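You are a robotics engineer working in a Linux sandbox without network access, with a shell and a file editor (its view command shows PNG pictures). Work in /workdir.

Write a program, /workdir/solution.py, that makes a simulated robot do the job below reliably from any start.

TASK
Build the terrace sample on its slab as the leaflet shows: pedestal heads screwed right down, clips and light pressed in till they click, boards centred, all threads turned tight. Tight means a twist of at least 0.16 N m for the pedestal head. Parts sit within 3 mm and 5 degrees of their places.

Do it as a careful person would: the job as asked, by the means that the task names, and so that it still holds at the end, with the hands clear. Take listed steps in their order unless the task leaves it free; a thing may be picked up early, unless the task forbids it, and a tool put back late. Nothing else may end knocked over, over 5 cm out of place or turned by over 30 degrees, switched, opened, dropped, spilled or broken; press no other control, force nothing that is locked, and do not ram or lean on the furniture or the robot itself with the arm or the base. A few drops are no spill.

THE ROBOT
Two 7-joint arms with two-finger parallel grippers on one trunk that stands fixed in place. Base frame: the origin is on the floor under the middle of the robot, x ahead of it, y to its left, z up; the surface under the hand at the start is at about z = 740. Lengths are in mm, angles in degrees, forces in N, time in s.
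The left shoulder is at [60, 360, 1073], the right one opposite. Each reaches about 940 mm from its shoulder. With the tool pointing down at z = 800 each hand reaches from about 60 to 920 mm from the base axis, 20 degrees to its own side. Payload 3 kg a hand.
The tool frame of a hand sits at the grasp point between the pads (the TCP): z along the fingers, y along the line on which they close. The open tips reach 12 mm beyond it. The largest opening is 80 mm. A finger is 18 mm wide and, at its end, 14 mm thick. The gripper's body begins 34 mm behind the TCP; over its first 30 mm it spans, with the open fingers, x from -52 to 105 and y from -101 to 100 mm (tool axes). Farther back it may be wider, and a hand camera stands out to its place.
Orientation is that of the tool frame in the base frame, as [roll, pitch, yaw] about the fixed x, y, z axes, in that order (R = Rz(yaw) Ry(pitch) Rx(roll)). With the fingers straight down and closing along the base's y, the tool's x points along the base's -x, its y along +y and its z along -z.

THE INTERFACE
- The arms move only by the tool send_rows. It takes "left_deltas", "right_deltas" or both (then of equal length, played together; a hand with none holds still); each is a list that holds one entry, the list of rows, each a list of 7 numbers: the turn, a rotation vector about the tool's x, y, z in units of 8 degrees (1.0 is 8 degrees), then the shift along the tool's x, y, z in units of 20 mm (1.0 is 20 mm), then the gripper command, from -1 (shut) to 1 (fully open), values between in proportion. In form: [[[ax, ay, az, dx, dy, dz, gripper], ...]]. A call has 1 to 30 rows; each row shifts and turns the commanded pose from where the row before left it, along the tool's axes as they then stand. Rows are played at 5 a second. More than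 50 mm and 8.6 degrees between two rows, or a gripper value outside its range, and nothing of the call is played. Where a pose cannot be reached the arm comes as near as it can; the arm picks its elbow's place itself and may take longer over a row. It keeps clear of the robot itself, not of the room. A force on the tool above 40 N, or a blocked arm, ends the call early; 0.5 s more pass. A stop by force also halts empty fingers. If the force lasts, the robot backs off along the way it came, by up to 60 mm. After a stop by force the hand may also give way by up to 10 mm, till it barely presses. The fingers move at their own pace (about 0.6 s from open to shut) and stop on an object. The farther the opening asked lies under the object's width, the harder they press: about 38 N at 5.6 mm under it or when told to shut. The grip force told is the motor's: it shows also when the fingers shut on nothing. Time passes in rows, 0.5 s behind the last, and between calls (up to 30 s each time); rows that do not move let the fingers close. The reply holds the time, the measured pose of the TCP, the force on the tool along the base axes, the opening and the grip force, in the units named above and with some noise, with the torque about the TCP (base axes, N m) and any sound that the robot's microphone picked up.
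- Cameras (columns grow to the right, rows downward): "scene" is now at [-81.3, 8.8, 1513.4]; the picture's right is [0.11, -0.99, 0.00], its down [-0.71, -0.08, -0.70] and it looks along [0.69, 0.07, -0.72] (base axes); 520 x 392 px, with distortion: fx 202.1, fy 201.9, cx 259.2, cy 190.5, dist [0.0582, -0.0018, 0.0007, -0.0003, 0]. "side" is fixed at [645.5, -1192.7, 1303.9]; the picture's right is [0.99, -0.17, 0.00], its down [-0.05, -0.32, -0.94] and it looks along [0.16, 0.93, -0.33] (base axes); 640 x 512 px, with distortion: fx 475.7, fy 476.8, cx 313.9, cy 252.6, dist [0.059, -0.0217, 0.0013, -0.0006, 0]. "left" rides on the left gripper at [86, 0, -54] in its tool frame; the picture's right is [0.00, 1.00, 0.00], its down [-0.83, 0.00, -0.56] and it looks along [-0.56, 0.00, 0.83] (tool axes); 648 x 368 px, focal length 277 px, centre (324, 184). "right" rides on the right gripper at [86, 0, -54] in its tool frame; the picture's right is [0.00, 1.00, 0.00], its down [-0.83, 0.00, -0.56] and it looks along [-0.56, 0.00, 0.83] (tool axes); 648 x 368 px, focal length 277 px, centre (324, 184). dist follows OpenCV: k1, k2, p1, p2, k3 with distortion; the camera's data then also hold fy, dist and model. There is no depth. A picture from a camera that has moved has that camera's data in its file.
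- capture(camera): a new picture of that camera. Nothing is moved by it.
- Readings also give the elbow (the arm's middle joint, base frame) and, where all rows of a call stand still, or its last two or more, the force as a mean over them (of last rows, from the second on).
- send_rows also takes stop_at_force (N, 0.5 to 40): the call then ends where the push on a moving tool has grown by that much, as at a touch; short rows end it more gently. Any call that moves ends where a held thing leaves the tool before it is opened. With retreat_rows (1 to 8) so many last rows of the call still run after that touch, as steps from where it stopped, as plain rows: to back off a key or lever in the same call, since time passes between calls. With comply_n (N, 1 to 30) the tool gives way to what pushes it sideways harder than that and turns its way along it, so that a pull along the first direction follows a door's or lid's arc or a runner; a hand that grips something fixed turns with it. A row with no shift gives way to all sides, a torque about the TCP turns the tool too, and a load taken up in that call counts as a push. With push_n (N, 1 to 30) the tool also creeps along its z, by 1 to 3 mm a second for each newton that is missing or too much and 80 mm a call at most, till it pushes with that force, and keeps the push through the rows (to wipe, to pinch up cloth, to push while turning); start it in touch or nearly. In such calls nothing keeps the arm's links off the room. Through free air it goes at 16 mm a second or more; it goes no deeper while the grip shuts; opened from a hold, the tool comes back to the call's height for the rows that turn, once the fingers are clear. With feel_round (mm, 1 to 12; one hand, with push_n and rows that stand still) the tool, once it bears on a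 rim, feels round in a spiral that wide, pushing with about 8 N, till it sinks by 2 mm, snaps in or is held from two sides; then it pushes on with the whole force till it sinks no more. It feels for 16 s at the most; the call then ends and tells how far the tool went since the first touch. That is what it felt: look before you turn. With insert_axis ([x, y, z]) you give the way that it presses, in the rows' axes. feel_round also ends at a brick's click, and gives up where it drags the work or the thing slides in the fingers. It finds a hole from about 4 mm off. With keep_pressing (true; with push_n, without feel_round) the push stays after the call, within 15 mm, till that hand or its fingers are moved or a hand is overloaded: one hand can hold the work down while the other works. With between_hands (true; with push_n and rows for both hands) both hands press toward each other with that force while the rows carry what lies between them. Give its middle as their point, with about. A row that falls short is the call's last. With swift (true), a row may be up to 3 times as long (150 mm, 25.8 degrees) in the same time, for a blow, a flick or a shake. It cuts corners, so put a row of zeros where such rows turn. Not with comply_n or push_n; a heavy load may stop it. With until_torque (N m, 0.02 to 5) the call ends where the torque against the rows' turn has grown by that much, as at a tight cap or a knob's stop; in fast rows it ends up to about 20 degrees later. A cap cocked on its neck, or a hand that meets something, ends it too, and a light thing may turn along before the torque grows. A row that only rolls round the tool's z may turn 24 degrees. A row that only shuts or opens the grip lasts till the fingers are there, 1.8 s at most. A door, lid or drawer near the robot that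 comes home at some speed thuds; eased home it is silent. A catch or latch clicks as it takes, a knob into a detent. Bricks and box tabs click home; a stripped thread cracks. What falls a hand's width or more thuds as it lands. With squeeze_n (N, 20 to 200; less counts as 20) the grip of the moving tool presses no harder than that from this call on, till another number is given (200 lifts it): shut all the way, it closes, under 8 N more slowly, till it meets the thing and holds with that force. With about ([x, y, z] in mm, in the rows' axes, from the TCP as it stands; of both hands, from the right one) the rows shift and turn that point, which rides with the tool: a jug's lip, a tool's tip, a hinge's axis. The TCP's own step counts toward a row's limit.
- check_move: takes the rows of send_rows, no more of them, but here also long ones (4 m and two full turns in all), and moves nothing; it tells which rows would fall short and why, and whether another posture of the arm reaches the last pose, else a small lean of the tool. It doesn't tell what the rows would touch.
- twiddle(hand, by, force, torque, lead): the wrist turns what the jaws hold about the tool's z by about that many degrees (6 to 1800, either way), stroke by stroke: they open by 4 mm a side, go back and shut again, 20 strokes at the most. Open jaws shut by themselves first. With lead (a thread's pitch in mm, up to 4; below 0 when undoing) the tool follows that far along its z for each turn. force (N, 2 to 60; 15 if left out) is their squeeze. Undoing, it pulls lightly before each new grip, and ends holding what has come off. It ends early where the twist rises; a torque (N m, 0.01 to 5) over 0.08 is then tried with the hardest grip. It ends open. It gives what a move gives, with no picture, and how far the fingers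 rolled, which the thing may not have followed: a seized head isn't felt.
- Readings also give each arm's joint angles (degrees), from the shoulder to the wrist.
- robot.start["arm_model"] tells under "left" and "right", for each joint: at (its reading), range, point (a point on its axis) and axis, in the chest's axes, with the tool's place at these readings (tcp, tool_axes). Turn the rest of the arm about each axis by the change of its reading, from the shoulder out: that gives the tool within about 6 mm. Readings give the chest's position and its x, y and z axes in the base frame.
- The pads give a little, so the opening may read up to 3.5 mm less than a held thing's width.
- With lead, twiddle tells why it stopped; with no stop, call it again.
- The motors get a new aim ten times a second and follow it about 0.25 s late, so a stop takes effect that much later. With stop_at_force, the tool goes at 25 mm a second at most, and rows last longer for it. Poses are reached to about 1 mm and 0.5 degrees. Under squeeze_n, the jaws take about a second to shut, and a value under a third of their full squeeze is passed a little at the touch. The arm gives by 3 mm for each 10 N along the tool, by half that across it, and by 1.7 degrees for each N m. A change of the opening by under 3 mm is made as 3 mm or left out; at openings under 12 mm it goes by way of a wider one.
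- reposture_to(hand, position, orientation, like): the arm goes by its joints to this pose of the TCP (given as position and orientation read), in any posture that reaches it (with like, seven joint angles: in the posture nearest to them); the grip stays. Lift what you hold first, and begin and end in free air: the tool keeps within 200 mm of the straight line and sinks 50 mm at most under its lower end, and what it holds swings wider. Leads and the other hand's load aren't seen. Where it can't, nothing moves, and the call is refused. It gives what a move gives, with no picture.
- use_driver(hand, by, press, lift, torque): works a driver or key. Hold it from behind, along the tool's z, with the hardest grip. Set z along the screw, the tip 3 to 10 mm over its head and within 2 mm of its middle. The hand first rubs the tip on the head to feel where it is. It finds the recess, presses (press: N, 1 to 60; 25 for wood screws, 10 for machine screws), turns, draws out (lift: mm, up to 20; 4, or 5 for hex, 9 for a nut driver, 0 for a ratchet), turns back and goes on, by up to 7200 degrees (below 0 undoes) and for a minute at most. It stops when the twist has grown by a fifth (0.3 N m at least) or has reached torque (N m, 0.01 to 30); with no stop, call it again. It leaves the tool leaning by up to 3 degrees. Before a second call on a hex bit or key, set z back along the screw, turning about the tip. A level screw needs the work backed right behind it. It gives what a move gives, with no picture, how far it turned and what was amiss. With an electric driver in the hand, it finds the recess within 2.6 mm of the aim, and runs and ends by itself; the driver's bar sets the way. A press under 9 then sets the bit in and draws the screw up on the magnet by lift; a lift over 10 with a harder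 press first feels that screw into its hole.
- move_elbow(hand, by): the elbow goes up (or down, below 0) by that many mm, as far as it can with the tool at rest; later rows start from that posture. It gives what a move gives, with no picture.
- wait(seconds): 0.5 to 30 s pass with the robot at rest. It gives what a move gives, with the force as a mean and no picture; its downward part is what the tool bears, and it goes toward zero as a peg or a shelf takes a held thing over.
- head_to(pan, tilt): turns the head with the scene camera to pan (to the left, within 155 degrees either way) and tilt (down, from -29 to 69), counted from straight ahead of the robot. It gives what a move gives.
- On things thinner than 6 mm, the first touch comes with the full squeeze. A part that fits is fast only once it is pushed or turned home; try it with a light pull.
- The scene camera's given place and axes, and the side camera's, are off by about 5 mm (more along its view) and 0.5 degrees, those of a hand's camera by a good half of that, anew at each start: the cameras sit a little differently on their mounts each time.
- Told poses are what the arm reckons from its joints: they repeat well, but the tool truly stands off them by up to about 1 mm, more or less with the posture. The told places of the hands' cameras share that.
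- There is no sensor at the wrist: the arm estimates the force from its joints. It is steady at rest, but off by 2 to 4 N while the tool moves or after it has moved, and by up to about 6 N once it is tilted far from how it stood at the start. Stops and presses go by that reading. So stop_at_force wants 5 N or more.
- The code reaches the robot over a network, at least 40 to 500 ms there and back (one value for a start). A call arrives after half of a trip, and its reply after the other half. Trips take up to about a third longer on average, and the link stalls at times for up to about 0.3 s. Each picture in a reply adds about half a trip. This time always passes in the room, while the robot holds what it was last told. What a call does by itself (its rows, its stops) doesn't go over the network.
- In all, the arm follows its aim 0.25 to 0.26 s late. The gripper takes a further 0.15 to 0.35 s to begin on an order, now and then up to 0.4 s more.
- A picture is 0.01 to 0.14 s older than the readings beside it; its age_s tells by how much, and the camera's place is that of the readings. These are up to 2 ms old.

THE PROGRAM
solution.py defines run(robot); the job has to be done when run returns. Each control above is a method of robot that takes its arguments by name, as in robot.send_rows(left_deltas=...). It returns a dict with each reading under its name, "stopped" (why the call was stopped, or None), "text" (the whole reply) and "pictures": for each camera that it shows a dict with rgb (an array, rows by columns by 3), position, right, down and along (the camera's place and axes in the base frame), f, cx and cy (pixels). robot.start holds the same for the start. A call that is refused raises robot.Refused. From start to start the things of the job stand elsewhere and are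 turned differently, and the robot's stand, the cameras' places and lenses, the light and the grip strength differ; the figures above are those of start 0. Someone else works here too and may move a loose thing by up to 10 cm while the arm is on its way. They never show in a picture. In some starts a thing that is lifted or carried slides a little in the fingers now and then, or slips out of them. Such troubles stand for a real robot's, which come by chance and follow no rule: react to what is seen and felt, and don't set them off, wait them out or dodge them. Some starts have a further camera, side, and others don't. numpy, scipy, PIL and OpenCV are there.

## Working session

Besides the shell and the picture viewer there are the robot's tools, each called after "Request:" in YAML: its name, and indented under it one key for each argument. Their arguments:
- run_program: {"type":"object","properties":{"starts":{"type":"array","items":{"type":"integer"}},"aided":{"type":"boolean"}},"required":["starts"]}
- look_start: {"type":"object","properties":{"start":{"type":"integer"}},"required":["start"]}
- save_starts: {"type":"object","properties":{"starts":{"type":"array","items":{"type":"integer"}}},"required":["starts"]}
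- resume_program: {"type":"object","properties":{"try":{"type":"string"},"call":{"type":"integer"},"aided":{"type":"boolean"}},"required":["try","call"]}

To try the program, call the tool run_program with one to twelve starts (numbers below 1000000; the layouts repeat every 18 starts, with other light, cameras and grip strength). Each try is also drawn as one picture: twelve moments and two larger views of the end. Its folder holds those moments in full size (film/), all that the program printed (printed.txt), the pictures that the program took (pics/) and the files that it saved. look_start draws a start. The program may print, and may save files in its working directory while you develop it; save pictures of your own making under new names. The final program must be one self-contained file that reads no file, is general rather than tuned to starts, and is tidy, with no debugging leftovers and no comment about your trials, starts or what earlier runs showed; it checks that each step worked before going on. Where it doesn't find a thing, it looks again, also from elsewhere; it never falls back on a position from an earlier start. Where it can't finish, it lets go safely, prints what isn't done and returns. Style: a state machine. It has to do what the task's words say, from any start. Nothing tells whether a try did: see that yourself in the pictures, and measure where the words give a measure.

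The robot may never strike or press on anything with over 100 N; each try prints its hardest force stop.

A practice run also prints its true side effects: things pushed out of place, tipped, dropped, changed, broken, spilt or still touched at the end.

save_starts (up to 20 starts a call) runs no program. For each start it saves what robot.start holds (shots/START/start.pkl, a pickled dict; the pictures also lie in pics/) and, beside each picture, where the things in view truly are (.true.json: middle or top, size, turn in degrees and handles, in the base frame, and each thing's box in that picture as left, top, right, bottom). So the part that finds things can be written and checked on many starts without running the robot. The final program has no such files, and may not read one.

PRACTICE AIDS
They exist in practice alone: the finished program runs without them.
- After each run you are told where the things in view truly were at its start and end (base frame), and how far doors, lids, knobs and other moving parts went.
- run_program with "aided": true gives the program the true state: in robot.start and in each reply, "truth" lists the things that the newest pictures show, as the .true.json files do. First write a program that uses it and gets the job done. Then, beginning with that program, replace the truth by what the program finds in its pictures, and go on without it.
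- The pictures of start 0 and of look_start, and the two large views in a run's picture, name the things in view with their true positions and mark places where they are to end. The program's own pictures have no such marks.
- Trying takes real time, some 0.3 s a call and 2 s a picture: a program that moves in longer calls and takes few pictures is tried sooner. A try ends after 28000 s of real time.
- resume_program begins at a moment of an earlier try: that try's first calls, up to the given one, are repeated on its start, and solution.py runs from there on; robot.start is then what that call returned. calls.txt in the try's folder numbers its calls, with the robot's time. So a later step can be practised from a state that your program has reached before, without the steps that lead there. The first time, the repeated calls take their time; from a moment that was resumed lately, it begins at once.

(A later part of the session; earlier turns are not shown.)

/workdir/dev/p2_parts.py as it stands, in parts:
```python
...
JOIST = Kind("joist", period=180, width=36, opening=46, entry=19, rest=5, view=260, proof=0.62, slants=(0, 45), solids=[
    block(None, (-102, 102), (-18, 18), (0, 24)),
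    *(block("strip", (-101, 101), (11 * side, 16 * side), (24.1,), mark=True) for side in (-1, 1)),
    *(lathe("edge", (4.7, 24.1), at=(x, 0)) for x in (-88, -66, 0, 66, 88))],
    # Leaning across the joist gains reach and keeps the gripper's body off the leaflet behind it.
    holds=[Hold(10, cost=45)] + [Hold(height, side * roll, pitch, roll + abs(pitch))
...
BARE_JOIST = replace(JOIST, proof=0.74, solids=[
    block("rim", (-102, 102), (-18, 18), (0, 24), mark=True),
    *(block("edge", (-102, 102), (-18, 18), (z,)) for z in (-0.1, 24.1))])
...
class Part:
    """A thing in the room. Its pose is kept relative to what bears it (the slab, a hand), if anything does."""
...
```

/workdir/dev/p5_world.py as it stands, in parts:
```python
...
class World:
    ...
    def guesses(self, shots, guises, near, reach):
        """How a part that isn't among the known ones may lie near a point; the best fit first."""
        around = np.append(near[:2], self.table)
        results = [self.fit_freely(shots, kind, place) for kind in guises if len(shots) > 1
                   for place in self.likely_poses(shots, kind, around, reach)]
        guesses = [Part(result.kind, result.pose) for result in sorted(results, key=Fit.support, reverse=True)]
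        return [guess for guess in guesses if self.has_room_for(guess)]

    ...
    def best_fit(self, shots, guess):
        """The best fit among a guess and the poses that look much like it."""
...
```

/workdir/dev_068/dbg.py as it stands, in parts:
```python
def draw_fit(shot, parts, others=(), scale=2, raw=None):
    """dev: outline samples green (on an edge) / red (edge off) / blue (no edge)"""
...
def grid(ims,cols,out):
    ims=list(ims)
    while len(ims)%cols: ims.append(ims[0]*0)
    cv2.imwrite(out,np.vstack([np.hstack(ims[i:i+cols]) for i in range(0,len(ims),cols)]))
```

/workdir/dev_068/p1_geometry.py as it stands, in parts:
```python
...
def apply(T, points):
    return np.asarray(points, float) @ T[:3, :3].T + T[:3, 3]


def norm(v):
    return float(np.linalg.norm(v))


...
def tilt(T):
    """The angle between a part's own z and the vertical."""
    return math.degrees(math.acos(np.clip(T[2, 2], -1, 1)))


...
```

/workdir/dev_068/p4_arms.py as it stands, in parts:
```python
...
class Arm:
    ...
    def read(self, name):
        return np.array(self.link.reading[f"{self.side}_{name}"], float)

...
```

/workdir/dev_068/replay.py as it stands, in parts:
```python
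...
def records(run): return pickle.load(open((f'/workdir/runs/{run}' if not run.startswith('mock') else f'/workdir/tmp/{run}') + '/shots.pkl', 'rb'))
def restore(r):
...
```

```bash
cd /workdir && cat dev/p2_parts.py; cat dev/rolled_test.py; cat dev/w_log.py; cat dev/replay.py
```

```text
# ---------------------------------------------------------------- shapes (own frame: z up from the underside, x lengthwise)

@dataclass(frozen=True, eq=False)
class Solid:
    """A convex piece, as points on its skin. Its outline is sought by its colour; with none it only hides things."""
    points: np.ndarray
    colour: str = None
    mark: bool = False      # its top face serves to spot the part

    @cached_property
    def top(self):
        return self.points[:, 2].max()


def lathe(colour, *profile, at=(0, 0), mark=False):
    """A round piece from (radius, height) pairs."""
    angles = np.linspace(0, 2 * np.pi, 40, endpoint=False)
    radius, top = profile[-1]
    rings = [np.column_stack([at[0] + r * np.cos(angles), at[1] + r * np.sin(angles), np.full(40, z)])
             for r, z in (*profile, (radius / 2, top))]
    return Solid(np.vstack(rings), colour, mark)


def block(colour, xs, ys, zs, mark=False):
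    grids = [np.linspace(low, high, math.ceil(abs(high - low) / 6) + 1) for low, high in (xs, ys)]
    return Solid(np.stack(np.meshgrid(*grids, zs), -1).reshape(-1, 3), colour, mark)


@dataclass(frozen=True)
class Hold:
    """A way to hold a part: the fingertips' height over its underside, the tool's lean, and how little it is liked."""
    height: float
    roll: float = 0.0
    pitch: float = 0.0
    cost: float = 0.0
    depth: float = 5.0      # how far the fingers reach past the part's upright axis

    @property
    def axes(self):
        return turn("x", self.roll) @ turn("y", self.pitch) @ DOWN

    def tool(self, opening):
        corners = [(x, y * (opening / 2 + FINGER), TIP) for x in (-9, 9) for y in (-1, 1)]
        lowest = (np.array(corners) @ self.axes.T)[:, 2].min()
        return pose((*((self.depth - TIP) * self.axes[:2, 2]), self.height - lowest), self.axes)


class CrossHold(Hold):
    """A hold for a round part that has fallen over. Its height is where the fingers cross the part's axis."""

    def tool(self, opening):
        return pose(self.height * UP + (self.depth - TIP) * self.axes[:, 2], self.axes)


class UnderHold(Hold):
    """A hold by the stem or underside of a part that lies upside down, from which the other hand takes it over."""

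    def tool(self, opening):
        return spin("x", 180) @ super().tool(opening)


class CornerHold(Hold):
    """The shut fingers standing on one outer corner, which slides less than the edge of their pads."""

    def tool(self, opening):
        corners = np.array([(x, y, TIP) for x in (-9, 9) for y in (-FINGER, FINGER)]) @ self.axes.T
        return pose(self.height * UP - corners[corners[:, 2].argmin()], self.axes)


def leaning(height, *pitches):
    return [Hold(height, 0, side * pitch, pitch) for pitch in pitches for side in ((1, -1) if pitch else (1,))]


def crosswise(height, depth, *pitches, rolls=(0,)):
    return [CrossHold(height, roll, side * pitch, pitch / 2 + abs(roll), depth)
            for pitch in pitches for roll in rolls for side in (1, -1)]


@dataclass(frozen=True, eq=False)
class Kind:
    name: str
    solids: list
    period: float           # the turn that maps it onto itself; 0 if it is round
    width: float = 0.0      # between the jaws
    opening: float = 0.0    # of the jaws as they come down round it
    holds: list = ()
    entry: float = 0.0      # how far over its place it first meets what guides it
    rest: float = 0.0       # how far over its place it may come to rest by itself
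    drop: float = 0.0       # from how high it may be let go where the fingers can't follow it down
    stem: float = 0.0       # the width of its stem, if it has one that is pressed home till it clicks
    view: float = 155.0     # from how far it is best seen
    proof: float = 0.5      # the share of its outline that a picture has to show for it to count as seen
    spare_holds: list = ()  # further holds, for when it has fallen over
    tilts: tuple = ()       # at which it can then be laid down to be taken anew
    slants: tuple = (0, 180)    # between which tilts it is sought when it has fallen

    @cached_property
    def skin(self):
        return np.vstack([solid.points for solid in self.solids])

    @cached_property
    def size(self):
        """Half its length, half its width, and its height."""
        return self.skin.max(0)

    @property
    def colours(self):
        return list(dict.fromkeys(solid.colour for solid in self.solids if solid.mark))

    @property
    def guises(self):
        return GUISES.get(self, (self,))

    @property
    def turns(self):
        return np.arange(0, 360, self.period or 15)

    def turned_over(self, place, degrees=180):
        return place @ shift(z=self.size[2] / 2) @ spin("x", degrees) @ shift(z=-self.size[2] / 2)


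FINGER = 14.5       # a fingertip's thickness
TIP = 12.0          # how far the tips reach beyond the TCP
TABLE_Z = 740.0
TABLE_X = (500.0, 950.0)    # the part of the table that the hands can work on
SLAB_TOP, HOLDER_TOP = 15.0, 12.0
STUDS = [(88, 80), (88, -80), (-88, 80), (-88, -80)]
BOARD_SOLID = Solid(np.vstack([block(None, (-120, 120), (-width, width), zs).points
                               for width, zs in ((29, (0, 19.8)), (28, (20.8,)))]), "wood", mark=True)
STEM_HOLDS = [UnderHold(1.2, 0, pitch, 60 + abs(pitch), 3) for pitch in (0, 15, -15)]

SLAB = Kind("slab", period=360, solids=[
    block(None, (-135, 135), (-135, 135), (0, SLAB_TOP)),
    block("green", (-128.5, -111.5), (-32.5, 32.5), (SLAB_TOP + 0.1,), mark=True),
    *(lathe("dark", (38, 15), (38, 19), at=at, mark=True) for at in STUDS),
    *(lathe("dark", (20.5, 19), (20.5, 37.5), at=at) for at in STUDS),
    *(lathe("yellow", (14, 38), (14, 51), (12, 53), at=at) for at in STUDS)])
HOLDER = Kind("holder", period=180, solids=[block("tan", (-101, 101), (-42.5, 42.5), (0, HOLDER_TOP), mark=True)])
HEAD = Kind("head", period=0, width=50, opening=62, holds=leaning(12, 0, 12, 24), entry=16, rest=12, proof=0.62, solids=[
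    lathe("dark", (20.5, 0), (20.5, 19.5)),
    lathe("dark", (25.8, 19.5), (25.8, 25.3), (24.8, 26.3), mark=True),
    lathe("dark", (4, 26.3), (4, 49), (1.5, 53))],
    spare_holds=crosswise(23, 5, 36, 48, 75, 105), tilts=(75,))
PAD = Kind("pad", period=0, width=39, opening=54, holds=leaning(2, 0, 10, 20), entry=27, rest=9, proof=0.75, solids=[
    lathe("red", (20.8, 0), (20.8, 8), mark=True)],
    spare_holds=crosswise(6, 5, 45), slants=(0, 90))
JOIST = Kind("joist", period=180, width=36, opening=46, entry=19, rest=5, view=260, proof=0.62, slants=(0, 45), solids=[
    block(None, (-102, 102), (-18, 18), (0, 24)),
    *(block("strip", (-101, 101), (11 * side, 16 * side), (24.1,), mark=True) for side in (-1, 1)),
    *(lathe("edge", (4.7, 24.1), at=(x, 0)) for x in (-88, -66, 0, 66, 88))],
    # Leaning across the joist gains reach and keeps the gripper's body off the leaflet behind it.
    holds=[Hold(10, cost=45)] + [Hold(height, side * roll, pitch, roll + abs(pitch))
                                 for roll, height in ((14, 2.2), (18, 1.2)) for side in (1, -1) for pitch in (0, 12, -12)],
    spare_holds=[UnderHold(-15, 0, pitch, 60 + abs(pitch)) for pitch in (0, 12, -12)])
CLIP = Kind("clip", period=0, width=17, opening=30, holds=leaning(2, 0, 12, 24), entry=8, rest=2, stem=8, proof=0.8,
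            solids=[lathe("blue", (2, -8), (4, -6), (4, -0.5)),
                    lathe("blue", (8.9, 0), (8.9, 10), (7, 12), mark=True)],
            spare_holds=(crosswise(5.5, 1.5, 50) + crosswise(5, 5, 90) + STEM_HOLDS
                         + crosswise(3, 4, 70, 90, 110, rolls=(-60, -30, 30, 60, 90))),
            tilts=(90,))
BOARD = Kind("board", period=180, width=57.6, opening=63.5, entry=12, drop=9.5, view=260, solids=[BOARD_SOLID],
             holds=[Hold(8), Hold(13, cost=3), Hold(8, 0, 12, 15), Hold(8, 0, -12, 15)], slants=(0, 45))
DRILLED = replace(BOARD, name="drilled board", solids=[BOARD_SOLID, lathe("edge", (8.5, 20.9))])
BORE = Kind("bore", period=0, solids=DRILLED.solids[1:])
LIGHT = Kind("light", period=0, width=30.5, opening=45, holds=leaning(2, 0, 12, 24), entry=12, rest=2, stem=16,
             solids=[lathe(None, (8, -8), (8, -0.5)),
                     lathe(None, (16.5, 0), (16.5, 8)),
                     lathe("steel", (16.5, 8), (14, 10.7)),
                     lathe("lens", (12.15, 10.8), mark=True)],
             spare_holds=crosswise(7, 5, 45) + crosswise(4, 5, 70) + STEM_HOLDS, tilts=(55,))
# What a fallen part is sought as. Steel stands out against wood only, and a lens or a joist's strips may face away.
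STRAY_LIGHT = replace(LIGHT, view=200, proof=0.66, solids=[
    lathe("black", (6.5, -8), (8, -6), (8, -0.5), mark=True),
    lathe("edge", (16.5, 0)),
    lathe(None, (16.5, 0), (16.5, 8), (14, 10.7)),
    lathe("lens", (12.15, 10.8), mark=True)])
BARE_JOIST = replace(JOIST, proof=0.74, solids=[
    block("rim", (-102, 102), (-18, 18), (0, 24), mark=True),
    *(block("edge", (-102, 102), (-18, 18), (z,)) for z in (-0.1, 24.1))])
GUISES = {LIGHT: (STRAY_LIGHT,), JOIST: (JOIST, BARE_JOIST)}
TOUCH_POINT = Kind("touch point", period=0, solids=[], holds=leaning(2, 0, 15, 25, 35, 45))
CORNER_POINT = replace(TOUCH_POINT, holds=[CornerHold(2, roll, hold.pitch, hold.cost)
                                           for hold in leaning(2, 8, 15, 25, 35, 45) for roll in (8, -8)])
BOARDS = (BOARD, DRILLED)
LOOSE_KINDS = (HOLDER, HEAD, PAD, JOIST, BOARD, DRILLED, CLIP, LIGHT)
FINGER_BOXES = slice(8)     # the fingers among the gripper's boxes


def gripper_boxes(opening):
    """The gripper in its tool frame, as (x, y, z) ranges; the fingers come first."""
    inner = opening / 2
    fingers = [((-10, 10), sorted((side * (inner + near), side * (inner + far))), zs) for side in (-1, 1)
               for near, far, zs in ((0, FINGER, (-5, TIP)), (3, 17.5, (-9, -5)), (4, 21, (-14, -9)), (7, 27, (-34, -14)))]
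    body = [((-24, 24), (-102, 102), (-64, -34)), ((-34, 34), (-102, 102), (-120, -64)),
            ((-52, -22), (-17, 17), (-80, -42)), ((22, 108), (-10, 10), (-120, -62)), ((76, 108), (-16, 16), (-76, -41))]
    wrist = ((-50, 50), (-50, 50), (-260, -120))
    return np.array([*fingers, *body, wrist], float)


class Part:
    """A thing in the room. Its pose is kept relative to what bears it (the slab, a hand), if anything does."""

    def __init__(self, kind, place):
        self.kind, self.bearer, self.local = kind, None, place
        self.misses = []        # the holds with which it couldn't be taken or placed
        self.bumps = []         # where the fingertips met something beside it

    @property
    def pose(self):
        return self.local if self.bearer is None else self.bearer.pose @ self.local

    @pose.setter
    def pose(self, place):
        self.local = place if self.bearer is None else inverse(self.bearer.pose) @ place

    @property
    def at(self):
        return self.pose[:3, 3]

    def pass_to(self, bearer):
        place = self.pose
        self.bearer = bearer
        self.pose = place

    @property
    def skin(self):
        return apply(self.pose, self.kind.skin)

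    @property
    def middle(self):
        return apply(self.pose, (0, 0, self.kind.size[2] / 2))

    @property
    def fallen(self):
        return tilt(self.pose) > 2.5

    def covers(self, points, margin=0.0):
        """Which of the points lie straight over or under the part, if it is upright."""
        x, y = abs(apply(inverse(self.pose), points)[..., :2]).T
        length, width = self.kind.size[:2] + margin
        return (x < length) & (y < width) if self.kind.period else np.hypot(x, y) < length

    def drag_points(self, way):
        """Where on its top it may be pressed to drag it that way. The farther behind its middle, the less it tips."""
        spots = ((8, 3), (0, 40, -40, 75, -75)) if self.kind.period else ((7, 0, -7), (0,))
        for behind, along in itertools.product(*spots):
            x, y, _ = self.middle + along * self.pose[:3, 0] - behind * unit(way)
            yield Part(CORNER_POINT if self.kind.period else TOUCH_POINT, shift(x, y, self.skin[:, 2].max()))


@dataclass(eq=False)
class Seat:
    """A place of the sample, given relative to the slab or to the part in another seat."""
    kind: Kind
    local: np.ndarray
    on: "Seat" = None
    part: Part = None


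def leaflet_steps():
    """The sample's seats in the leaflet's order. The middle board comes last, as its neighbours hinder the fingers."""
    heads = [Seat(HEAD, flat(x, y, 37.7)) for x, y in STUDS]
    pads = [Seat(PAD, shift(z=26.1), head) for head in heads]
    joists = [Seat(JOIST, flat(0, y, 71.7)) for y in (80, -80)]
    clips = [Seat(CLIP, shift(x, 0, 24), joist) for joist in joists for x in (66, 0, -66)]
    boards = [Seat(kind, flat(x, 0, 95.7, 90)) for kind, x in ((BOARD, 66), (BOARD, -66), (DRILLED, 0))]
    return heads + pads + joists + clips + boards + [Seat(LIGHT, shift(z=20.8), boards[-1])]
exec(open('/workdir/dev/replay.py').read())
import re
from multiprocessing import Pool
def cases():
    for d in sorted(glob.glob('/workdir/runs/069_*')):
        run = d.split('/')[-1]; rs = records(run)
        landed = [eval(re.sub(r'\] (\S+) ', r'], \1, ', l[7:])) for l in open(d + '/log.txt') if l.startswith('Landed')]
        for seat, true in zip((8, 9), landed):
            mine = [r for r in rs if r['state'] == 'CARRY' and r['seat'] == seat]
            close = [r for r in mine if norm(np.cross(r['pic']['along'], np.subtract(true[0], r['pic']['position']))) < 6][-3:]
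            yield run[-3:], [r for r in mine if not any(r is c for c in close)], close, true
def one(case):
    run, far, close, true = case; t = time.time()
    shots = [restore(r)[0] for r in far]; w = restore(far[-1])[1]; sh = shots[0]
    at = apply(sh.camera, (0, 0, (752 - sh.camera[2, 3]) / sh.camera[2, 2])); part = Part(JOIST, flat(*at[:2], w.table))
    g = w.guesses(shots, JOIST.guises, part.middle, 190)
    line = f"{run} true {true} far{len(far)} " + str([int(norm(q.middle - true[0])) for k, q in enumerate(g) if all(norm(q.middle - o.middle) > 45 for o in g[:k])][:3])
    shots = [restore(r)[0] for r in close]; part = Part(JOIST, flat(true[0][0] + 10, true[0][1] - 10, w.table)); place = w.stray(shots, JOIST.guises, part.middle)
    if place is None: line += ' NONE'
    else:
        part.pose = place; line += f' close{len(close)} err {part.middle - true[0]} yaw {wrap(heading(place[:, 0]) - true[1] - 90, 180):.1f} tilt {tilt(place):.0f}'
        for k in (JOIST, globals().get('BARE_JOIST', JOIST)):
            r = fit(shots, Part(k, place), w.parts, (0.01,) * 3 + (0,) * 3, 2); line += f' {r.share:.2f}+{r.lengthwise:.2f}'
    ims = []
    for sh in (shots * 3)[:3]:
        im = draw_fit(sh, [part] if place is not None else [], scale=1); H, W = im.shape[:2]
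        ims.append(cv2.resize(cv2.getRectSubPix(im, (280, 280), (W / 2, H / 2)), (200, 200)))
    return line + ' %.0fs' % (time.time() - t), ims
if 'rolled_test' in sys.argv[0]:
    cv2.setNumThreads(1)
    with Pool(2) as p: out = p.map(one, [c for i, c in enumerate(cases()) if len(sys.argv) < 2 or str(i) in sys.argv])
    for i, (l, _) in enumerate(out): print(i, l)
    grid(sum((o[1] for o in out), []), 9, '/workdir/tmp/v.png')


# ================= dev wrapper =================
import sys, io, pickle, time, traceback, base64, zlib, os
np.set_printoptions(precision=1, suppress=True, linewidth=220)
KINDS = {k.name: k for k in (SLAB, BORE, *LOOSE_KINDS)}
TRUE_NAME = {'slab': 'pedestal slab', 'head': 'pedestal head', 'pad': 'joist pad', 'joist': 'aluminium joist', 'clip': 'board clip',
             'board': 'reeded teak', 'drilled board': 'drilled teak', 'light': 'light', 'holder': 'holder'}
DEV = dict(calls=0, truth=[], shots=0, state=None, job=None, rec=[])


class Spy:
    def __init__(self, robot):
        self._r = robot; self.start = robot.start; self.Refused = robot.Refused

    def send_rows(self, **k):
        DEV['calls'] += 1
        job = DEV['job']; key = job.seats.index(job.seat) if job and job.seat else None
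        if DEV['state'] == 'CARRY' and DROPS.get(key) and DROPS[key][0] > 1: DROPS[key][0] -= 1
        elif DEV['state'] == 'CARRY' and DROPS.get(key):
            side = next(n for n in k if n.endswith('deltas')); rows = k[side][0]; n = max(2, min(len(rows), round(DROPS[key].pop(0) * len(rows))))
            rows = [row[:6] + [min(1, job.plan.part.kind.opening / 40 - 0.9) if i >= n - 3 else row[6]] for i, row in enumerate(rows[:n])]
            r = self._r.send_rows(**{side: [rows]}); DEV['calls'] += 1
            r = self._r.send_rows(**{side: [[[0, 0, 0, 0, 0, 0, -1]] * 4]}); r['stopped'] = 'practice drop'
            print('    ! practice drop at', r[side[:-6] + 'position']); return r
        r = self._r.send_rows(**k)
        extra = [l[:110] for l in r['text'].split('\n') if not l.startswith(('left_', 'right_', 'chest', 'head p', 'clock', 'left joints', 'right joints', 'stops so far'))]
        for side in ('left', 'right'):
            if side + '_deltas' in k:
                LOG2.write(f"  {DEV['calls']} {DEV['state']} t{r['clock']} {side[0]} n{len(k[side+'_deltas'][0])} {r[side+'_position']} {r[side+'_orientation']} F{r[side+'_force']} Tz{r[side+'_wrist_torque'][2]} w{r[side+'_width']} J{[round(a) for a in r[side+'_joint angles']]} {extra or ''}\n")
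        if extra and not all('asked' in e or 'snap' in e for e in extra): print('    !', DEV['calls'], extra)
        return r

    def wait(self, **k):
        DEV['calls'] += 1
        return self._r.wait(**k)

    def _other(self, name, k):
        DEV['calls'] += 1
        try: r = getattr(self._r, name)(**k)
        except self.Refused as e: print('    !', name, 'refused', str(e)[:150]); raise
        h = k['hand']; print('    ~', DEV['calls'], name, r[h + '_position'], [round(a) for a in r[h + '_joint angles']], r['stopped'] or '')
        return r

    def move_elbow(self, **k): return self._other('move_elbow', k)

    def reposture_to(self, **k): return self._other('reposture_to', k)

    def capture(self, camera):
        DEV['calls'] += 1
        r = self._r.capture(camera=camera)
        DEV['truth'] = r.get('truth', [])
        job = DEV['job']; pic = dict(r['pictures'][camera]); pic['rgb'] = cv2.imencode('.png', pic['rgb'])[1].tobytes()
        arm = job.arms[camera == 'right']
        DEV['rec'].append(dict(call=DEV['calls'], state=DEV['state'], side=camera, pic=pic, truth=DEV['truth'], mount=arm.mount, width=arm.width, tool=arm.pose,
                               seat=job.seats.index(job.seat) if job.seat else None, table=job.world.table,
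                               part=job.world.parts.index(job.plan.part) if job.plan and job.plan.part in job.world.parts else None,
                               parts=[(p.kind.name, p.pose, 'arm' if isinstance(p.bearer, Arm) else 'slab' if p.bearer else None) for p in job.world.parts]))
        return r


def versus(part):
    c = [t for t in DEV['truth'] if TRUE_NAME[part.kind.name] in t['name'] and ('holder' in t['name']) == (part.kind is HOLDER)]
    if not c: return f'{part.kind.name} {part.at} (no truth)'
    s = part.skin; mid = (s.max(0) + s.min(0)) / 2
    t = min(c, key=lambda t: norm(t['centre'] - mid))
    yaw = f" dyaw {wrap(heading(part.pose[:, 0]) - t['yaw'], 90):.1f}" if part.kind.period else ''
    return f"{part.kind.name} {part.at} err {mid - t['centre']}{yaw} tilt {tilt(part.pose):.1f}/{t['tilt']}"


class Saver(pickle.Pickler):
    def persistent_id(self, o):
        if isinstance(o, Kind): return ('kind', o.name)
        if isinstance(o, Link): return ('link', '')
        if isinstance(o, Shot): return ('none', '')
        if isinstance(o, State): return ('state', o.name)
        if isinstance(o, type) and o.__name__ in ('Arm', 'World', 'Part', 'Seat', 'Plan', 'Hold', 'CrossHold', 'UnderHold', 'CornerHold'): return ('class', o.__name__)


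def save_job(job):
    f = io.BytesIO(); Saver(f).dump({k: v for k, v in job.__dict__.items()}); return f.getvalue()


def load_job(job, data):
    class Loader(pickle.Unpickler):
        def persistent_load(self, pid):
            return {'kind': lambda n: KINDS[n], 'link': lambda n: job.link, 'none': lambda n: None, 'state': lambda n: State[n], 'class': lambda n: globals()[n]}[pid[0]](pid[1])
    job.__dict__.update(Loader(io.BytesIO(data)).load())


_fit = fit
def fit(shots, part, others, slack, *a, **k):
    r = _fit(shots, part, others, slack, *a, **k)
    d = inverse(part.pose) @ r.pose
    LOG2.write(f"      fit {part.kind.name} at {part.at} moved {d[:3, 3]} {rotation_vector(d[:3, :3])} {r.count}/{r.expected}={r.share:.2f} L{r.lengthwise:.2f}\n")
    return r


def run(robot):
    global LOG2
    out = sys.stdout; sys.stdout = open('log.txt', 'w', buffering=1); LOG2 = open('log2.txt', 'w', buffering=1)
    saves = {}
    try:
        state = State.FIND_SLAB
        if RESUME:
            DEV['calls'], name, data = pickle.loads(zlib.decompress(base64.b64decode(RESUME)))
            job = Job.__new__(Job); job.lost = None; job.visits = Counter(); job.link = Link(Spy(robot)); load_job(job, data); job.world.slab_home = job.__dict__.get('slab_home', getattr(job.world, 'slab_home', None)); state = State[DROPS.get('state', name)]
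        else:
            job = Job(Spy(robot))
        DEV['job'] = job
        while state is not State.DONE:
            DEV['state'] = state.name; c0 = time.process_time()
            saves[DEV['calls'], state.name] = save_job(job)
            if STOP(job, state): break
            LOG2.write(f'{state.name}\n'); n = DEV['calls']; shots = len(DEV['rec'])
            new = job.step(state)
            line = f"[{n}] t{job.link.reading['clock']:.0f} {state.name}>{new.name} cpu{time.process_time() - c0:.1f}"
            p = job.plan
            if state is State.CHOOSE and p: line += f" seat{job.seats.index(job.seat)} {p.arm.side} {p.part.kind.name} {p.part.at} {p.hold} turn {p.turn} cost {p.cost:.0f} {f'RELAY {p.resting_place[:3, 3]} {tilt(p.resting_place):.0f}' if p.resting_place is not None else ''}"
            elif len(DEV['rec']) > shots:
                if state is State.FIND_FALLEN and job.lost: line += ' ' + versus(job.lost)
                elif p and state not in (State.SEARCH, State.DRAG): line += ' ' + versus(p.part)
                if p and p.arm.load: line += f' inhand {p.part.local[:3, 3]} {rotation_vector((p.part.local @ pose(axes=DOWN))[:3, :3])}'
                if job.world.slab and state is not State.SIGHT: line += ' | ' + versus(job.world.slab)
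            if state in (State.LOWER, State.PRESS) and p and p.arm.load: line += f" off {p.part.at - job.goal[:3, 3]} F{p.arm.read('force')}"
            if state is State.GRASP: line += f' w{p.arm.width}'
            if state is State.CALIBRATE: line += ''.join(f' {a.side} {a.mount[:3, 3]} {np.round(rotation_vector(a.mount[:3, :3]) * 10)}' for a in job.arms)
            if state in (State.SURVEY, State.SEARCH): line += ' ' + ' '.join(f'{q.kind.name}{np.int32(q.at)}' for q in job.world.parts if q.bearer is None)
            if state not in (State.RELEASE,): print(line)
            state = new
    except Exception:
        traceback.print_exc(file=sys.stdout)
    finally:
        sys.stdout.close(); sys.stdout = out; LOG2.close()
        pickle.dump(DEV['rec'], open('shots.pkl', 'wb')); pickle.dump(saves, open('saves.pkl', 'wb'))
        lines = open('log.txt').read().splitlines()
        print(len(lines), 'log lines; last:', lines[-1][:150]); print('\n'.join(l[:120] for l in lines if l[:1].isupper())[:600])


Part.bumps = ()
_groove = World.shows_groove
def _shows(self, shot, board):
    seen = _groove(self, shot, board)
    if DROPS.get('flip', 0) > 0 and not seen and board not in DEV.setdefault('flipped', []):
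        DROPS['flip'] -= 1; DEV['flipped'].append(board); print('    ! practice flip'); return True
    job = DEV['job']
    if DROPS.get('lay') and seen and board in DEV.get('flipped', []) and board not in DEV.setdefault('laid', []):
        DEV['laid'].append(board); job.plan.resting_place = job.way_back(); job.lost = board; print('    ! practice lay'); raise Trouble('practice lay')
    if seen and board not in DEV.setdefault('flipped', []): DEV['flipped'].append(board); DEV.setdefault('laid', []).append(board)
    return seen
World.shows_groove = _shows


_choose, _carry = Job.choose, Job.carry
def _choose2(self):
    if DROPS.get('toss'):
        for seat in self.seats[:8]: seat.part = seat.part or Part(seat.kind, np.eye(4))
    return _choose(self)
def _carry2(self):
    k = self.seats.index(self.seat); arm, part = self.plan.arm, self.plan.part
    if not DROPS.get('toss') or k not in (8, 9): return _carry(self)
    if k in DEV.setdefault('tossed', []):
        state = _carry(self)
        if state is State.LOWER and self.plan.resting_place is None:
            print('    ! over its seat:', versus(part)); self.plan.resting_place = DEV['origin']; self.seat.part = part; DEV['done'] = part
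            return _carry(self)
        return state
    DEV['tossed'].append(k); DEV['origin'] = self.vacated[-1][1]
    rng = np.random.default_rng(int(abs(part.at[0]) * 1000) + DROPS['toss'])
    t = rng.uniform(0.15, 0.8); at = (1 - t) * part.at + t * self.goal[:3, 3]; at[2] = self.world.table + 115; at[0] = min(at[0], 800)
    yaw = heading(part.pose[:, 0]); yaw += t * wrap(heading(self.home_tool()[0][:, 0]) - heading(arm.aim[:, 0]))
    roll = rng.choice((-1, 1)) * rng.uniform(30, 55)
    self.travel(arm, flat(*at, yaw) @ spin('x', roll) @ inverse(part.local))
    arm.load = None; self.lose(part, 'tossed'); arm.grip(80); self.link.call('wait', seconds=1)
    arm.move(shift(z=60) @ arm.aim)
    print('    ! tossed at', at, 'roll', round(roll))
    if not DROPS.get('probe'): return State.FIND_FALLEN
    n = len(DEV['rec']); self.look_round(np.append(at[:2], self.world.table + 12), 310)
    ts = [t for r in DEV['rec'][n:] for t in r['truth'] if t['name'] == 'aluminium joist']
    t = min(ts, key=lambda t: norm(t['centre'][:2] - at[:2])); print('Landed', t['centre'], t['yaw'], t['tilt'])
    self.look_round(np.array(t['centre']), 260); self.seat.part = part; self.lost = None
    return State.CHOOSE
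_release = Job.release
def _release2(self):
    state = _release(self)
    if DEV.get('done'): DEV['done'].pass_to(Part(SLAB, np.eye(4))); DEV['done'] = self.lost = None
    return state
Job.choose, Job.carry, Job.release = _choose2, _carry2, _release2
StemHold = UnderHold
"""helpers to replay recorded shots: exec this file"""
import glob, pickle, sys, time
exec(''.join(open(f).read() for f in sorted(glob.glob('/workdir/dev/p[1-5]_*.py'))) + open('/workdir/dev/dbg.py').read())
np.set_printoptions(precision=1, suppress=True, linewidth=200)
KINDS = {k.name: k for k in (SLAB, BORE, *LOOSE_KINDS)}
class Hand:
    pass
def records(run): return pickle.load(open((f'/workdir/runs/{run}' if not run.startswith('mock') else f'/workdir/tmp/{run}') + '/shots.pkl', 'rb'))
def restore(r):
    pic = dict(r['pic']); pic['rgb'] = cv2.imdecode(np.frombuffer(pic['rgb'], np.uint8), 1)
    sh = Shot(pic, r['mount']); sh.raw = pic['rgb']; sh.fingers = [([block(None, b[0], b[1], -b[2]) for b in gripper_boxes(r['width'])[:8]], r['tool'] @ pose(axes=DOWN))]
    w = World(); w.table = r['table']; arm = Arm.__new__(Arm); arm.__class__ = type('A', (Arm,), dict(pose=r['tool']))
    for name, P, b in r['parts']:
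        p = Part(KINDS[name], P); w.parts.append(p)
        if name == 'slab': w.slab = p
        if b: p.pass_to(arm if b == 'arm' else w.slab)
    return sh, w, (w.parts[r['part']] if r['part'] is not None else None)
def by_call(run, call): return next(r for r in records(run) if r['call'] >= call)
```

```bash
cd /workdir && cat dev/dbg.py; grep -n "FIND_FALLEN\|tossed" runs/070_start285/log.txt | cut -c1-200 | head -20; grep -n "FIND_FALLEN\|tossed" runs/070_start286/log.txt | cut -c1-200 | head; cat > tmp/t1.py <<'E'
exec(open('/workdir/dev/replay.py').read())
for run in ('070_start285','070_start286'):
    rs=[r for r in records(run) if r['state']=='FIND_FALLEN']
    print(run)
    for r in rs[:45]:
        c=np.array(r['pic']['position']); a=np.array(r['pic']['along']); p=c+a*(752-c[2])/a[2]
        print(r['call'], r['seat'], np.int32(p[:2]), int(norm(p-c)), end=' | ')
    print()
E
python3 tmp/t1.py
```

```text
def draw_fit(shot, parts, others=(), scale=2, raw=None):
    """dev: outline samples green (on an edge) / red (edge off) / blue (no edge)"""
    im = cv2.resize(np.uint8(np.clip(shot.rgb*170,0,255))[:,:,::-1], None, fx=scale, fy=scale, interpolation=cv2.INTER_CUBIC)
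    for part in parts:
        rest=[(o.kind.solids,o.pose) for o in [*others,*parts] if o is not part]
        for colour,points,pixels,normals in visible_outlines(shot,shot.camera,[(part.kind.solids,part.pose)],rest):
            off,seen=find_edges(shot,colour,pixels,normals,2)
            for p,o,s in zip(pixels,off,seen):
                cv2.circle(im,tuple(np.round((p+.5)*scale-.5).astype(int).tolist()),1,(255,120,0) if not s else (0,255,0) if abs(o)<.9 else (0,0,255),-1)
    return im[::-1,::-1].copy()
def grid(ims,cols,out):
    ims=list(ims)
    while len(ims)%cols: ims.append(ims[0]*0)
    cv2.imwrite(out,np.vstack([np.hstack(ims[i:i+cols]) for i in range(0,len(ims),cols)]))
8:    ! tossed at [762.1 260.6 854.6] roll 46
9:[39] t99 CARRY>FIND_FALLEN cpu0.0
12:FIND_FALLEN: no joist is to be seen
13:[43] t595 FIND_FALLEN>RECOVER cpu195.7 joist [ 700.  -450.   739.6] err [-184.  -183.    -0.3] dyaw -12.0 tilt 0.0/0 | slab [675.7  59.7 739.6] err [ 0.7 -0.3  0.1] dyaw 0.4 tilt 0.0/0
8:    ! tossed at [800.  332.2 855.1] roll 40
9:[39] t86 CARRY>FIND_FALLEN cpu0.0
10:[43] t385 FIND_FALLEN>CHOOSE cpu131.9 joist [774.8 295.9 778.8] err [-0.   0.7 -0.4] dyaw 14.4 tilt 90.9/90 | slab [679.5  54.9 739.7] err [-0.5 -0.1  0.2] dyaw -0.2 tilt 0.0/0
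12:[129] t402 TIP_OVER>FIND_FALLEN cpu0.0
13:[133] t434 FIND_FALLEN>CHOOSE cpu12.8 joist [833.5 300.7 740. ] err [-0.5  0.7  0.1] dyaw -0.2 tilt 0.0/0 | slab [679.6  55.2 739.6] err [-0.4  0.2  0.1] dyaw -0.2 tilt 0.0/0
23:    ! tossed at [ 800.  -184.5  855.1] roll -48
24:[171] t488 CARRY>FIND_FALLEN cpu0.0
25:[175] t523 FIND_FALLEN>CHOOSE cpu18.3 joist [ 870.4 -231.2  763.6] (no truth) | slab [679.3  56.4 740.1] (no truth)
29:[197] t566 RECOVER>FIND_FALLEN cpu0.0
30:[199] t599 FIND_FALLEN>CHOOSE cpu17.5 joist [ 857.  -250.1  763.4] err [-0.2  1.  -0.6] dyaw -0.4 tilt 178.9/180 | slab [679.5  56.6 739.5] err [-0.5  1.6  0. ] dyaw 0.1 tilt 0.0/0
070_start285
45 8 [756 251] 310 | 47 8 [757 251] 310 | 49 8 [756 252] 309 | 51 8 [578 379] 263 | 53 8 [581 377] 262 | 55 8 [579 376] 262 | 57 8 [735 221] 281 | 59 8 [743 205] 282 | 61 8 [728 197] 281 | 64 8 [ 639 -229] 309 | 66 8 [ 641 -230] 310 | 68 8 [ 640 -229] 310 | 70 8 [702 -61] 272 | 72 8 [704 -51] 272 | 74 8 [695 -48] 272 | 76 8 [517 -82] 282 | 78 8 [521 -64] 282 | 80 8 [503 -62] 281 | 82 8 [ 799 -270] 311 | 84 8 [ 802 -270] 313 | 86 8 [ 802 -268] 312 | 88 8 [ 779 -456] 282 | 90 8 [ 793 -445] 283 | 92 8 [ 781 -430] 283 | 94 8 [ 849 -457] 282 | 96 8 [ 864 -445] 283 | 98 8 [ 852 -431] 283 | 101 8 [639  59] 312 | 103 8 [639  59] 311 | 105 8 [640  59] 311 | 107 8 [741 252] 274 | 109 8 [747 242] 274 | 111 8 [736 238] 273 | 114 8 [528 -81] 290 | 116 8 [534 -57] 291 | 118 8 [508 -52] 291 | 121 8 [638 371] 311 | 123 8 [640 370] 311 | 125 8 [639 368] 310 | 127 8 [578 397] 274 | 129 8 [586 388] 274 | 131 8 [577 380] 274 | 133 8 [757 387] 276 | 135 8 [766 377] 276 | 137 8 [756 370] 275 | 
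070_start286
45 8 [794 328] 310 | 47 8 [794 328] 310 | 49 8 [793 328] 310 | 51 8 [766 311] 292 | 53 8 [780 290] 291 | 55 8 [759 275] 292 | 57 8 [673 357] 268 | 59 8 [678 352] 268 | 61 8 [673 347] 268 | 64 8 [ 638 -229] 311 | 66 8 [ 641 -229] 311 | 68 8 [ 640 -226] 312 | 70 8 [ 510 -252] 279 | 72 8 [ 519 -238] 279 | 74 8 [ 504 -230] 279 | 76 8 [ 659 -100] 272 | 78 8 [664 -91] 272 | 80 8 [654 -87] 271 | 82 8 [ 798 -269] 309 | 84 8 [ 802 -270] 310 | 86 8 [ 801 -269] 310 | 88 8 [ 777 -458] 280 | 90 8 [ 791 -448] 281 | 92 8 [ 780 -435] 281 | 94 8 [ 771 -137] 302 | 96 8 [ 784 -105] 301 | 98 8 [753 -92] 301 | 101 8 [641  59] 309 | 103 8 [642  58] 311 | 105 8 [640  59] 310 | 107 8 [561 177] 271 | 109 8 [564 168] 271 | 111 8 [554 166] 271 | 113 8 [571  75] 260 | 115 8 [572  74] 261 | 117 8 [571  74] 260 | 119 8 [641 372] 312 | 121 8 [641 369] 311 | 123 8 [639 368] 312 | 125 8 [802 297] 263 | 127 8 [804 295] 264 | 129 8 [800 295] 262 | 135 8 [763 295] 312 | 137 8 [764 294] 312 | 139 8 [762 292] 312 | 
```

```bash
cd /workdir && cat > tmp/t2.py <<'E'
exec(open('/workdir/dev/replay.py').read())
ims=[]
for run,calls in (('070_start285',(45,47,49,57,59,61)),('070_start286',(45,47,49,51,53,55))):
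    rs={r['call']:r for r in records(run)}
    for c in calls:
        sh=restore(rs[c])[0]
        ims.append(cv2.resize(draw_fit(sh,[],scale=1),None,fx=0.7,fy=0.7))
    print([ (t['centre'],t['yaw'],t['tilt']) for t in rs[calls[-1]]['truth'] if t['name']=='aluminium joist'])
grid(ims,3,'/workdir/tmp/v.png')
E
python3 tmp/t2.py
```

```text
[([733.0, 214.0, 776.0], -85.0, 93), ([884.0, -267.0, 752.0], 12.0, 0)]
[([763.0, 293.0, 779.0], -4.0, 90), ([849.0, -255.0, 752.0], -1.0, 0)]
```

View /workdir/tmp/v.png

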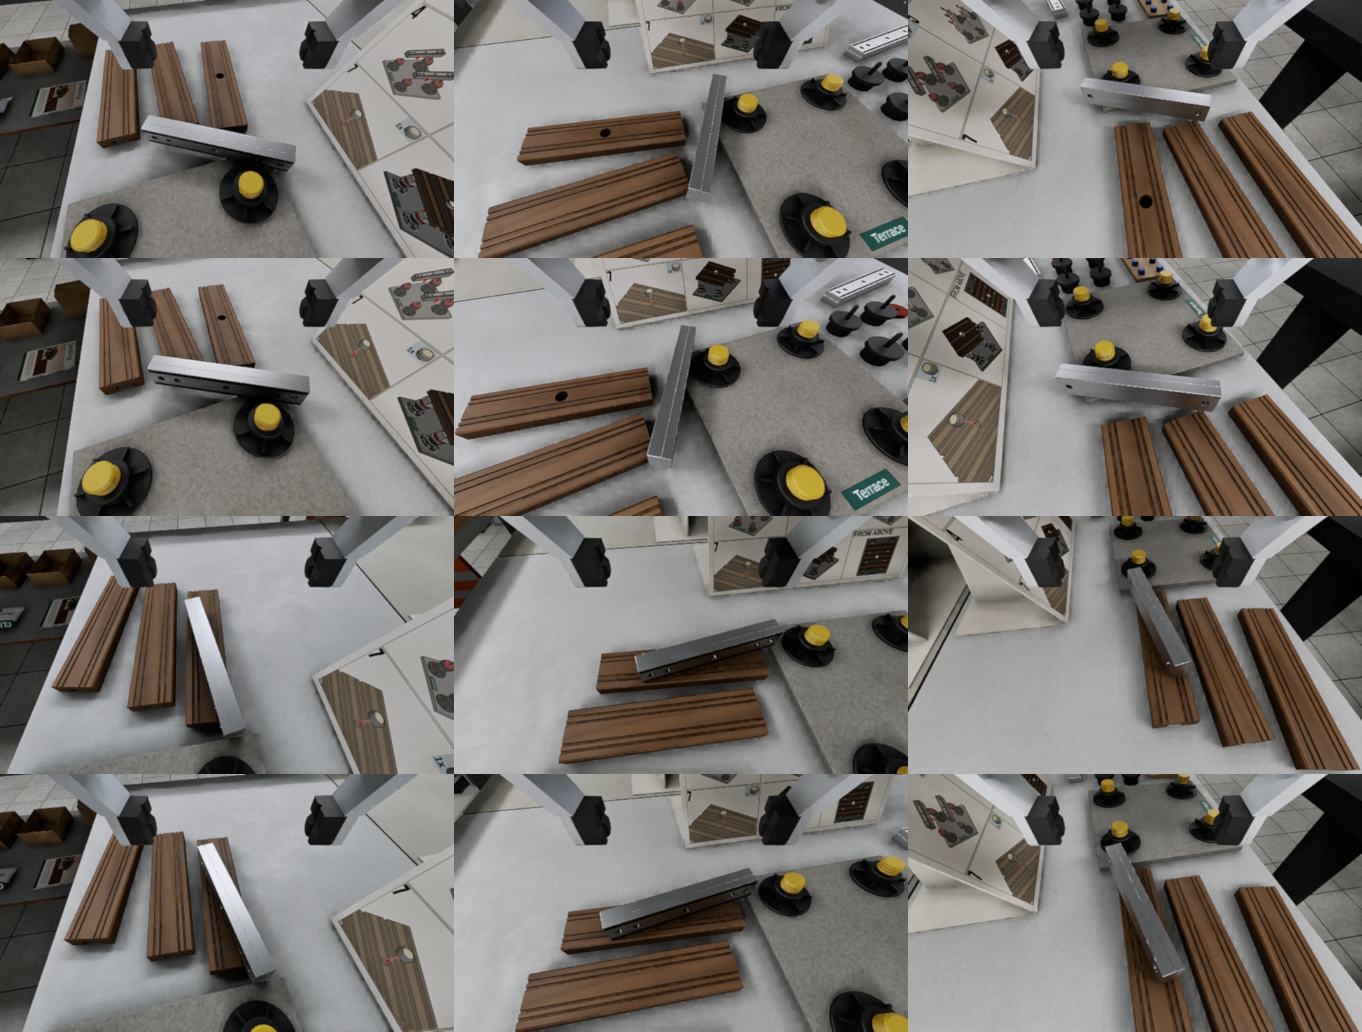

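```bash
cd /workdir && cat > tmp/t3.py <<'E'
exec(open('/workdir/dev/replay.py').read())
cv2.setNumThreads(1)
for run,far,close,true in (('070_start285',(45,47,49),(57,59,61),(733,214,776)),('070_start285',(101,103,105),(107,109,111),(733,214,776)),('070_start286',(45,47,49),(51,53,55),(763,293,779))):
    rs={r['call']:r for r in records(run)}
    for calls,reach in ((far,190),(close,70)):
        t=time.time()
        shots=[restore(rs[c])[0] for c in calls]; w=restore(rs[calls[-1]])[1]; sh=shots[0]
        at = apply(sh.camera, (0, 0, (752 - sh.camera[2, 3]) / sh.camera[2, 2])) if reach==190 else np.array(true)+(8,-8,0)
        g=w.guesses(shots,[BARE_JOIST],at,reach)
        print(run,calls,len(g))
        for q in g[:4]:
            r=w.best_fit(shots,q); print('    ',q.middle-true, int(tilt(q.pose)), '->', Part(JOIST,r.pose).middle-true, int(tilt(r.pose)), f'{r.share:.2f}+{r.lengthwise:.2f}', r.convincing)
        print('   %.0fs'%(time.time()-t))
E
OMP_NUM_THREADS=1 python3 tmp/t3.py
```

```text
070_start285 (45, 47, 49) 30
     [-153.3  164.3  -22.2] 178 -> [-152.9  163.8  -22. ] 178 0.76+0.28 False
     [-143.5  152.1   -1. ] 86 -> [-144.4  162.5   -1.4] 86 0.61+0.54 False
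     [-0.7 -4.2 -7.1] 91 -> [-1.3 -3.3 -6.3] 91 0.41+0.47 False
     [-11.4 -12.1 -17.8] 88 -> [-10.8 -11.  -18.8] 92 0.55+0.34 False
   9s
070_start285 (57, 59, 61) 27
     [ 12.7  10.  -17.2] 96 -> [ 12.7  10.  -17.6] 96 0.63+0.34 False
     [-14.2  -8.1 -17.7] 164 -> [-14.2  -8.1 -17.8] 164 0.48+0.28 False
     [ -4.4  18.9 -17.1] 96 -> [ 13.    9.9 -17.7] 96 0.63+0.33 False
     [-15.3 -19.4  -1.7] 90 -> [ -9.5 -22.3  -1.9] 90 0.52+0.19 False
   9s
070_start285 (101, 103, 105) 26
     [  7.   30.9 -14.3] 176 -> [ 20.9  23.3 -14.3] 176 0.62+0.43 False
     [ -0.4   7.6 -21.1] 169 -> [ -9.8  12.4 -20.7] 168 0.54+0.38 False
     [ 1.9 11.2 -6.7] 91 -> [ 0.6  9.4 -5.1] 96 0.59+0.54 False
     [-0.4 11.3 -2.8] 176 -> [ 4.5  8.  -3.2] 175 0.55+0.57 False
   9s
070_start285 (107, 109, 111) 30
     [  9.8   6.4 -18.2] 92 -> [ 10.1   6.4 -19. ] 92 0.42+0.30 False
     [-12.1 -10.6 -18.4] 89 -> [-11.1  -9.7 -19.4] 93 0.55+0.31 False
     [  4.  -18.8 -18.7] 90 -> [-10.8  -9.8 -19.4] 93 0.55+0.25 False
     [ 13.5   7.1 -16.1] 168 -> [  1.6  11.8 -16.9] 164 0.53+0.24 False
   9s
070_start286 (45, 47, 49) 28
     [ 0.1  0.6 -1.1] 91 -> [ 0.1  0.6 -1. ] 91 0.88+0.65 True
     [ 1.  -3.9 -1.2] 90 -> [ 0.1  0.6 -1. ] 91 0.88+0.64 True
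     [-83.9  68.9 -17.4] 177 -> [-83.9  83.1 -17.4] 178 0.76+0.28 False
     [  8.5   3.7 -14.1] 94 -> [  8.4   3.6 -14. ] 94 0.56+0.44 False
   8s
070_start286 (51, 53, 55) 18
     [  7.8   4.7 -11.4] 95 -> [ 6.5  4.  -9. ] 96 0.59+0.43 False
     [-22.9  25.   -9.6] 90 -> [-23.   24.9  -9.6] 90 0.31+0.45 False
     [-31.   33.7  -8.8] 178 -> [-31.1  33.9  -8.7] 177 0.39+0.39 False
     [-22.5  33.3  -8.3] 177 -> [-22.2  33.8  -7.8] 175 0.35+0.28 False
   8s
```

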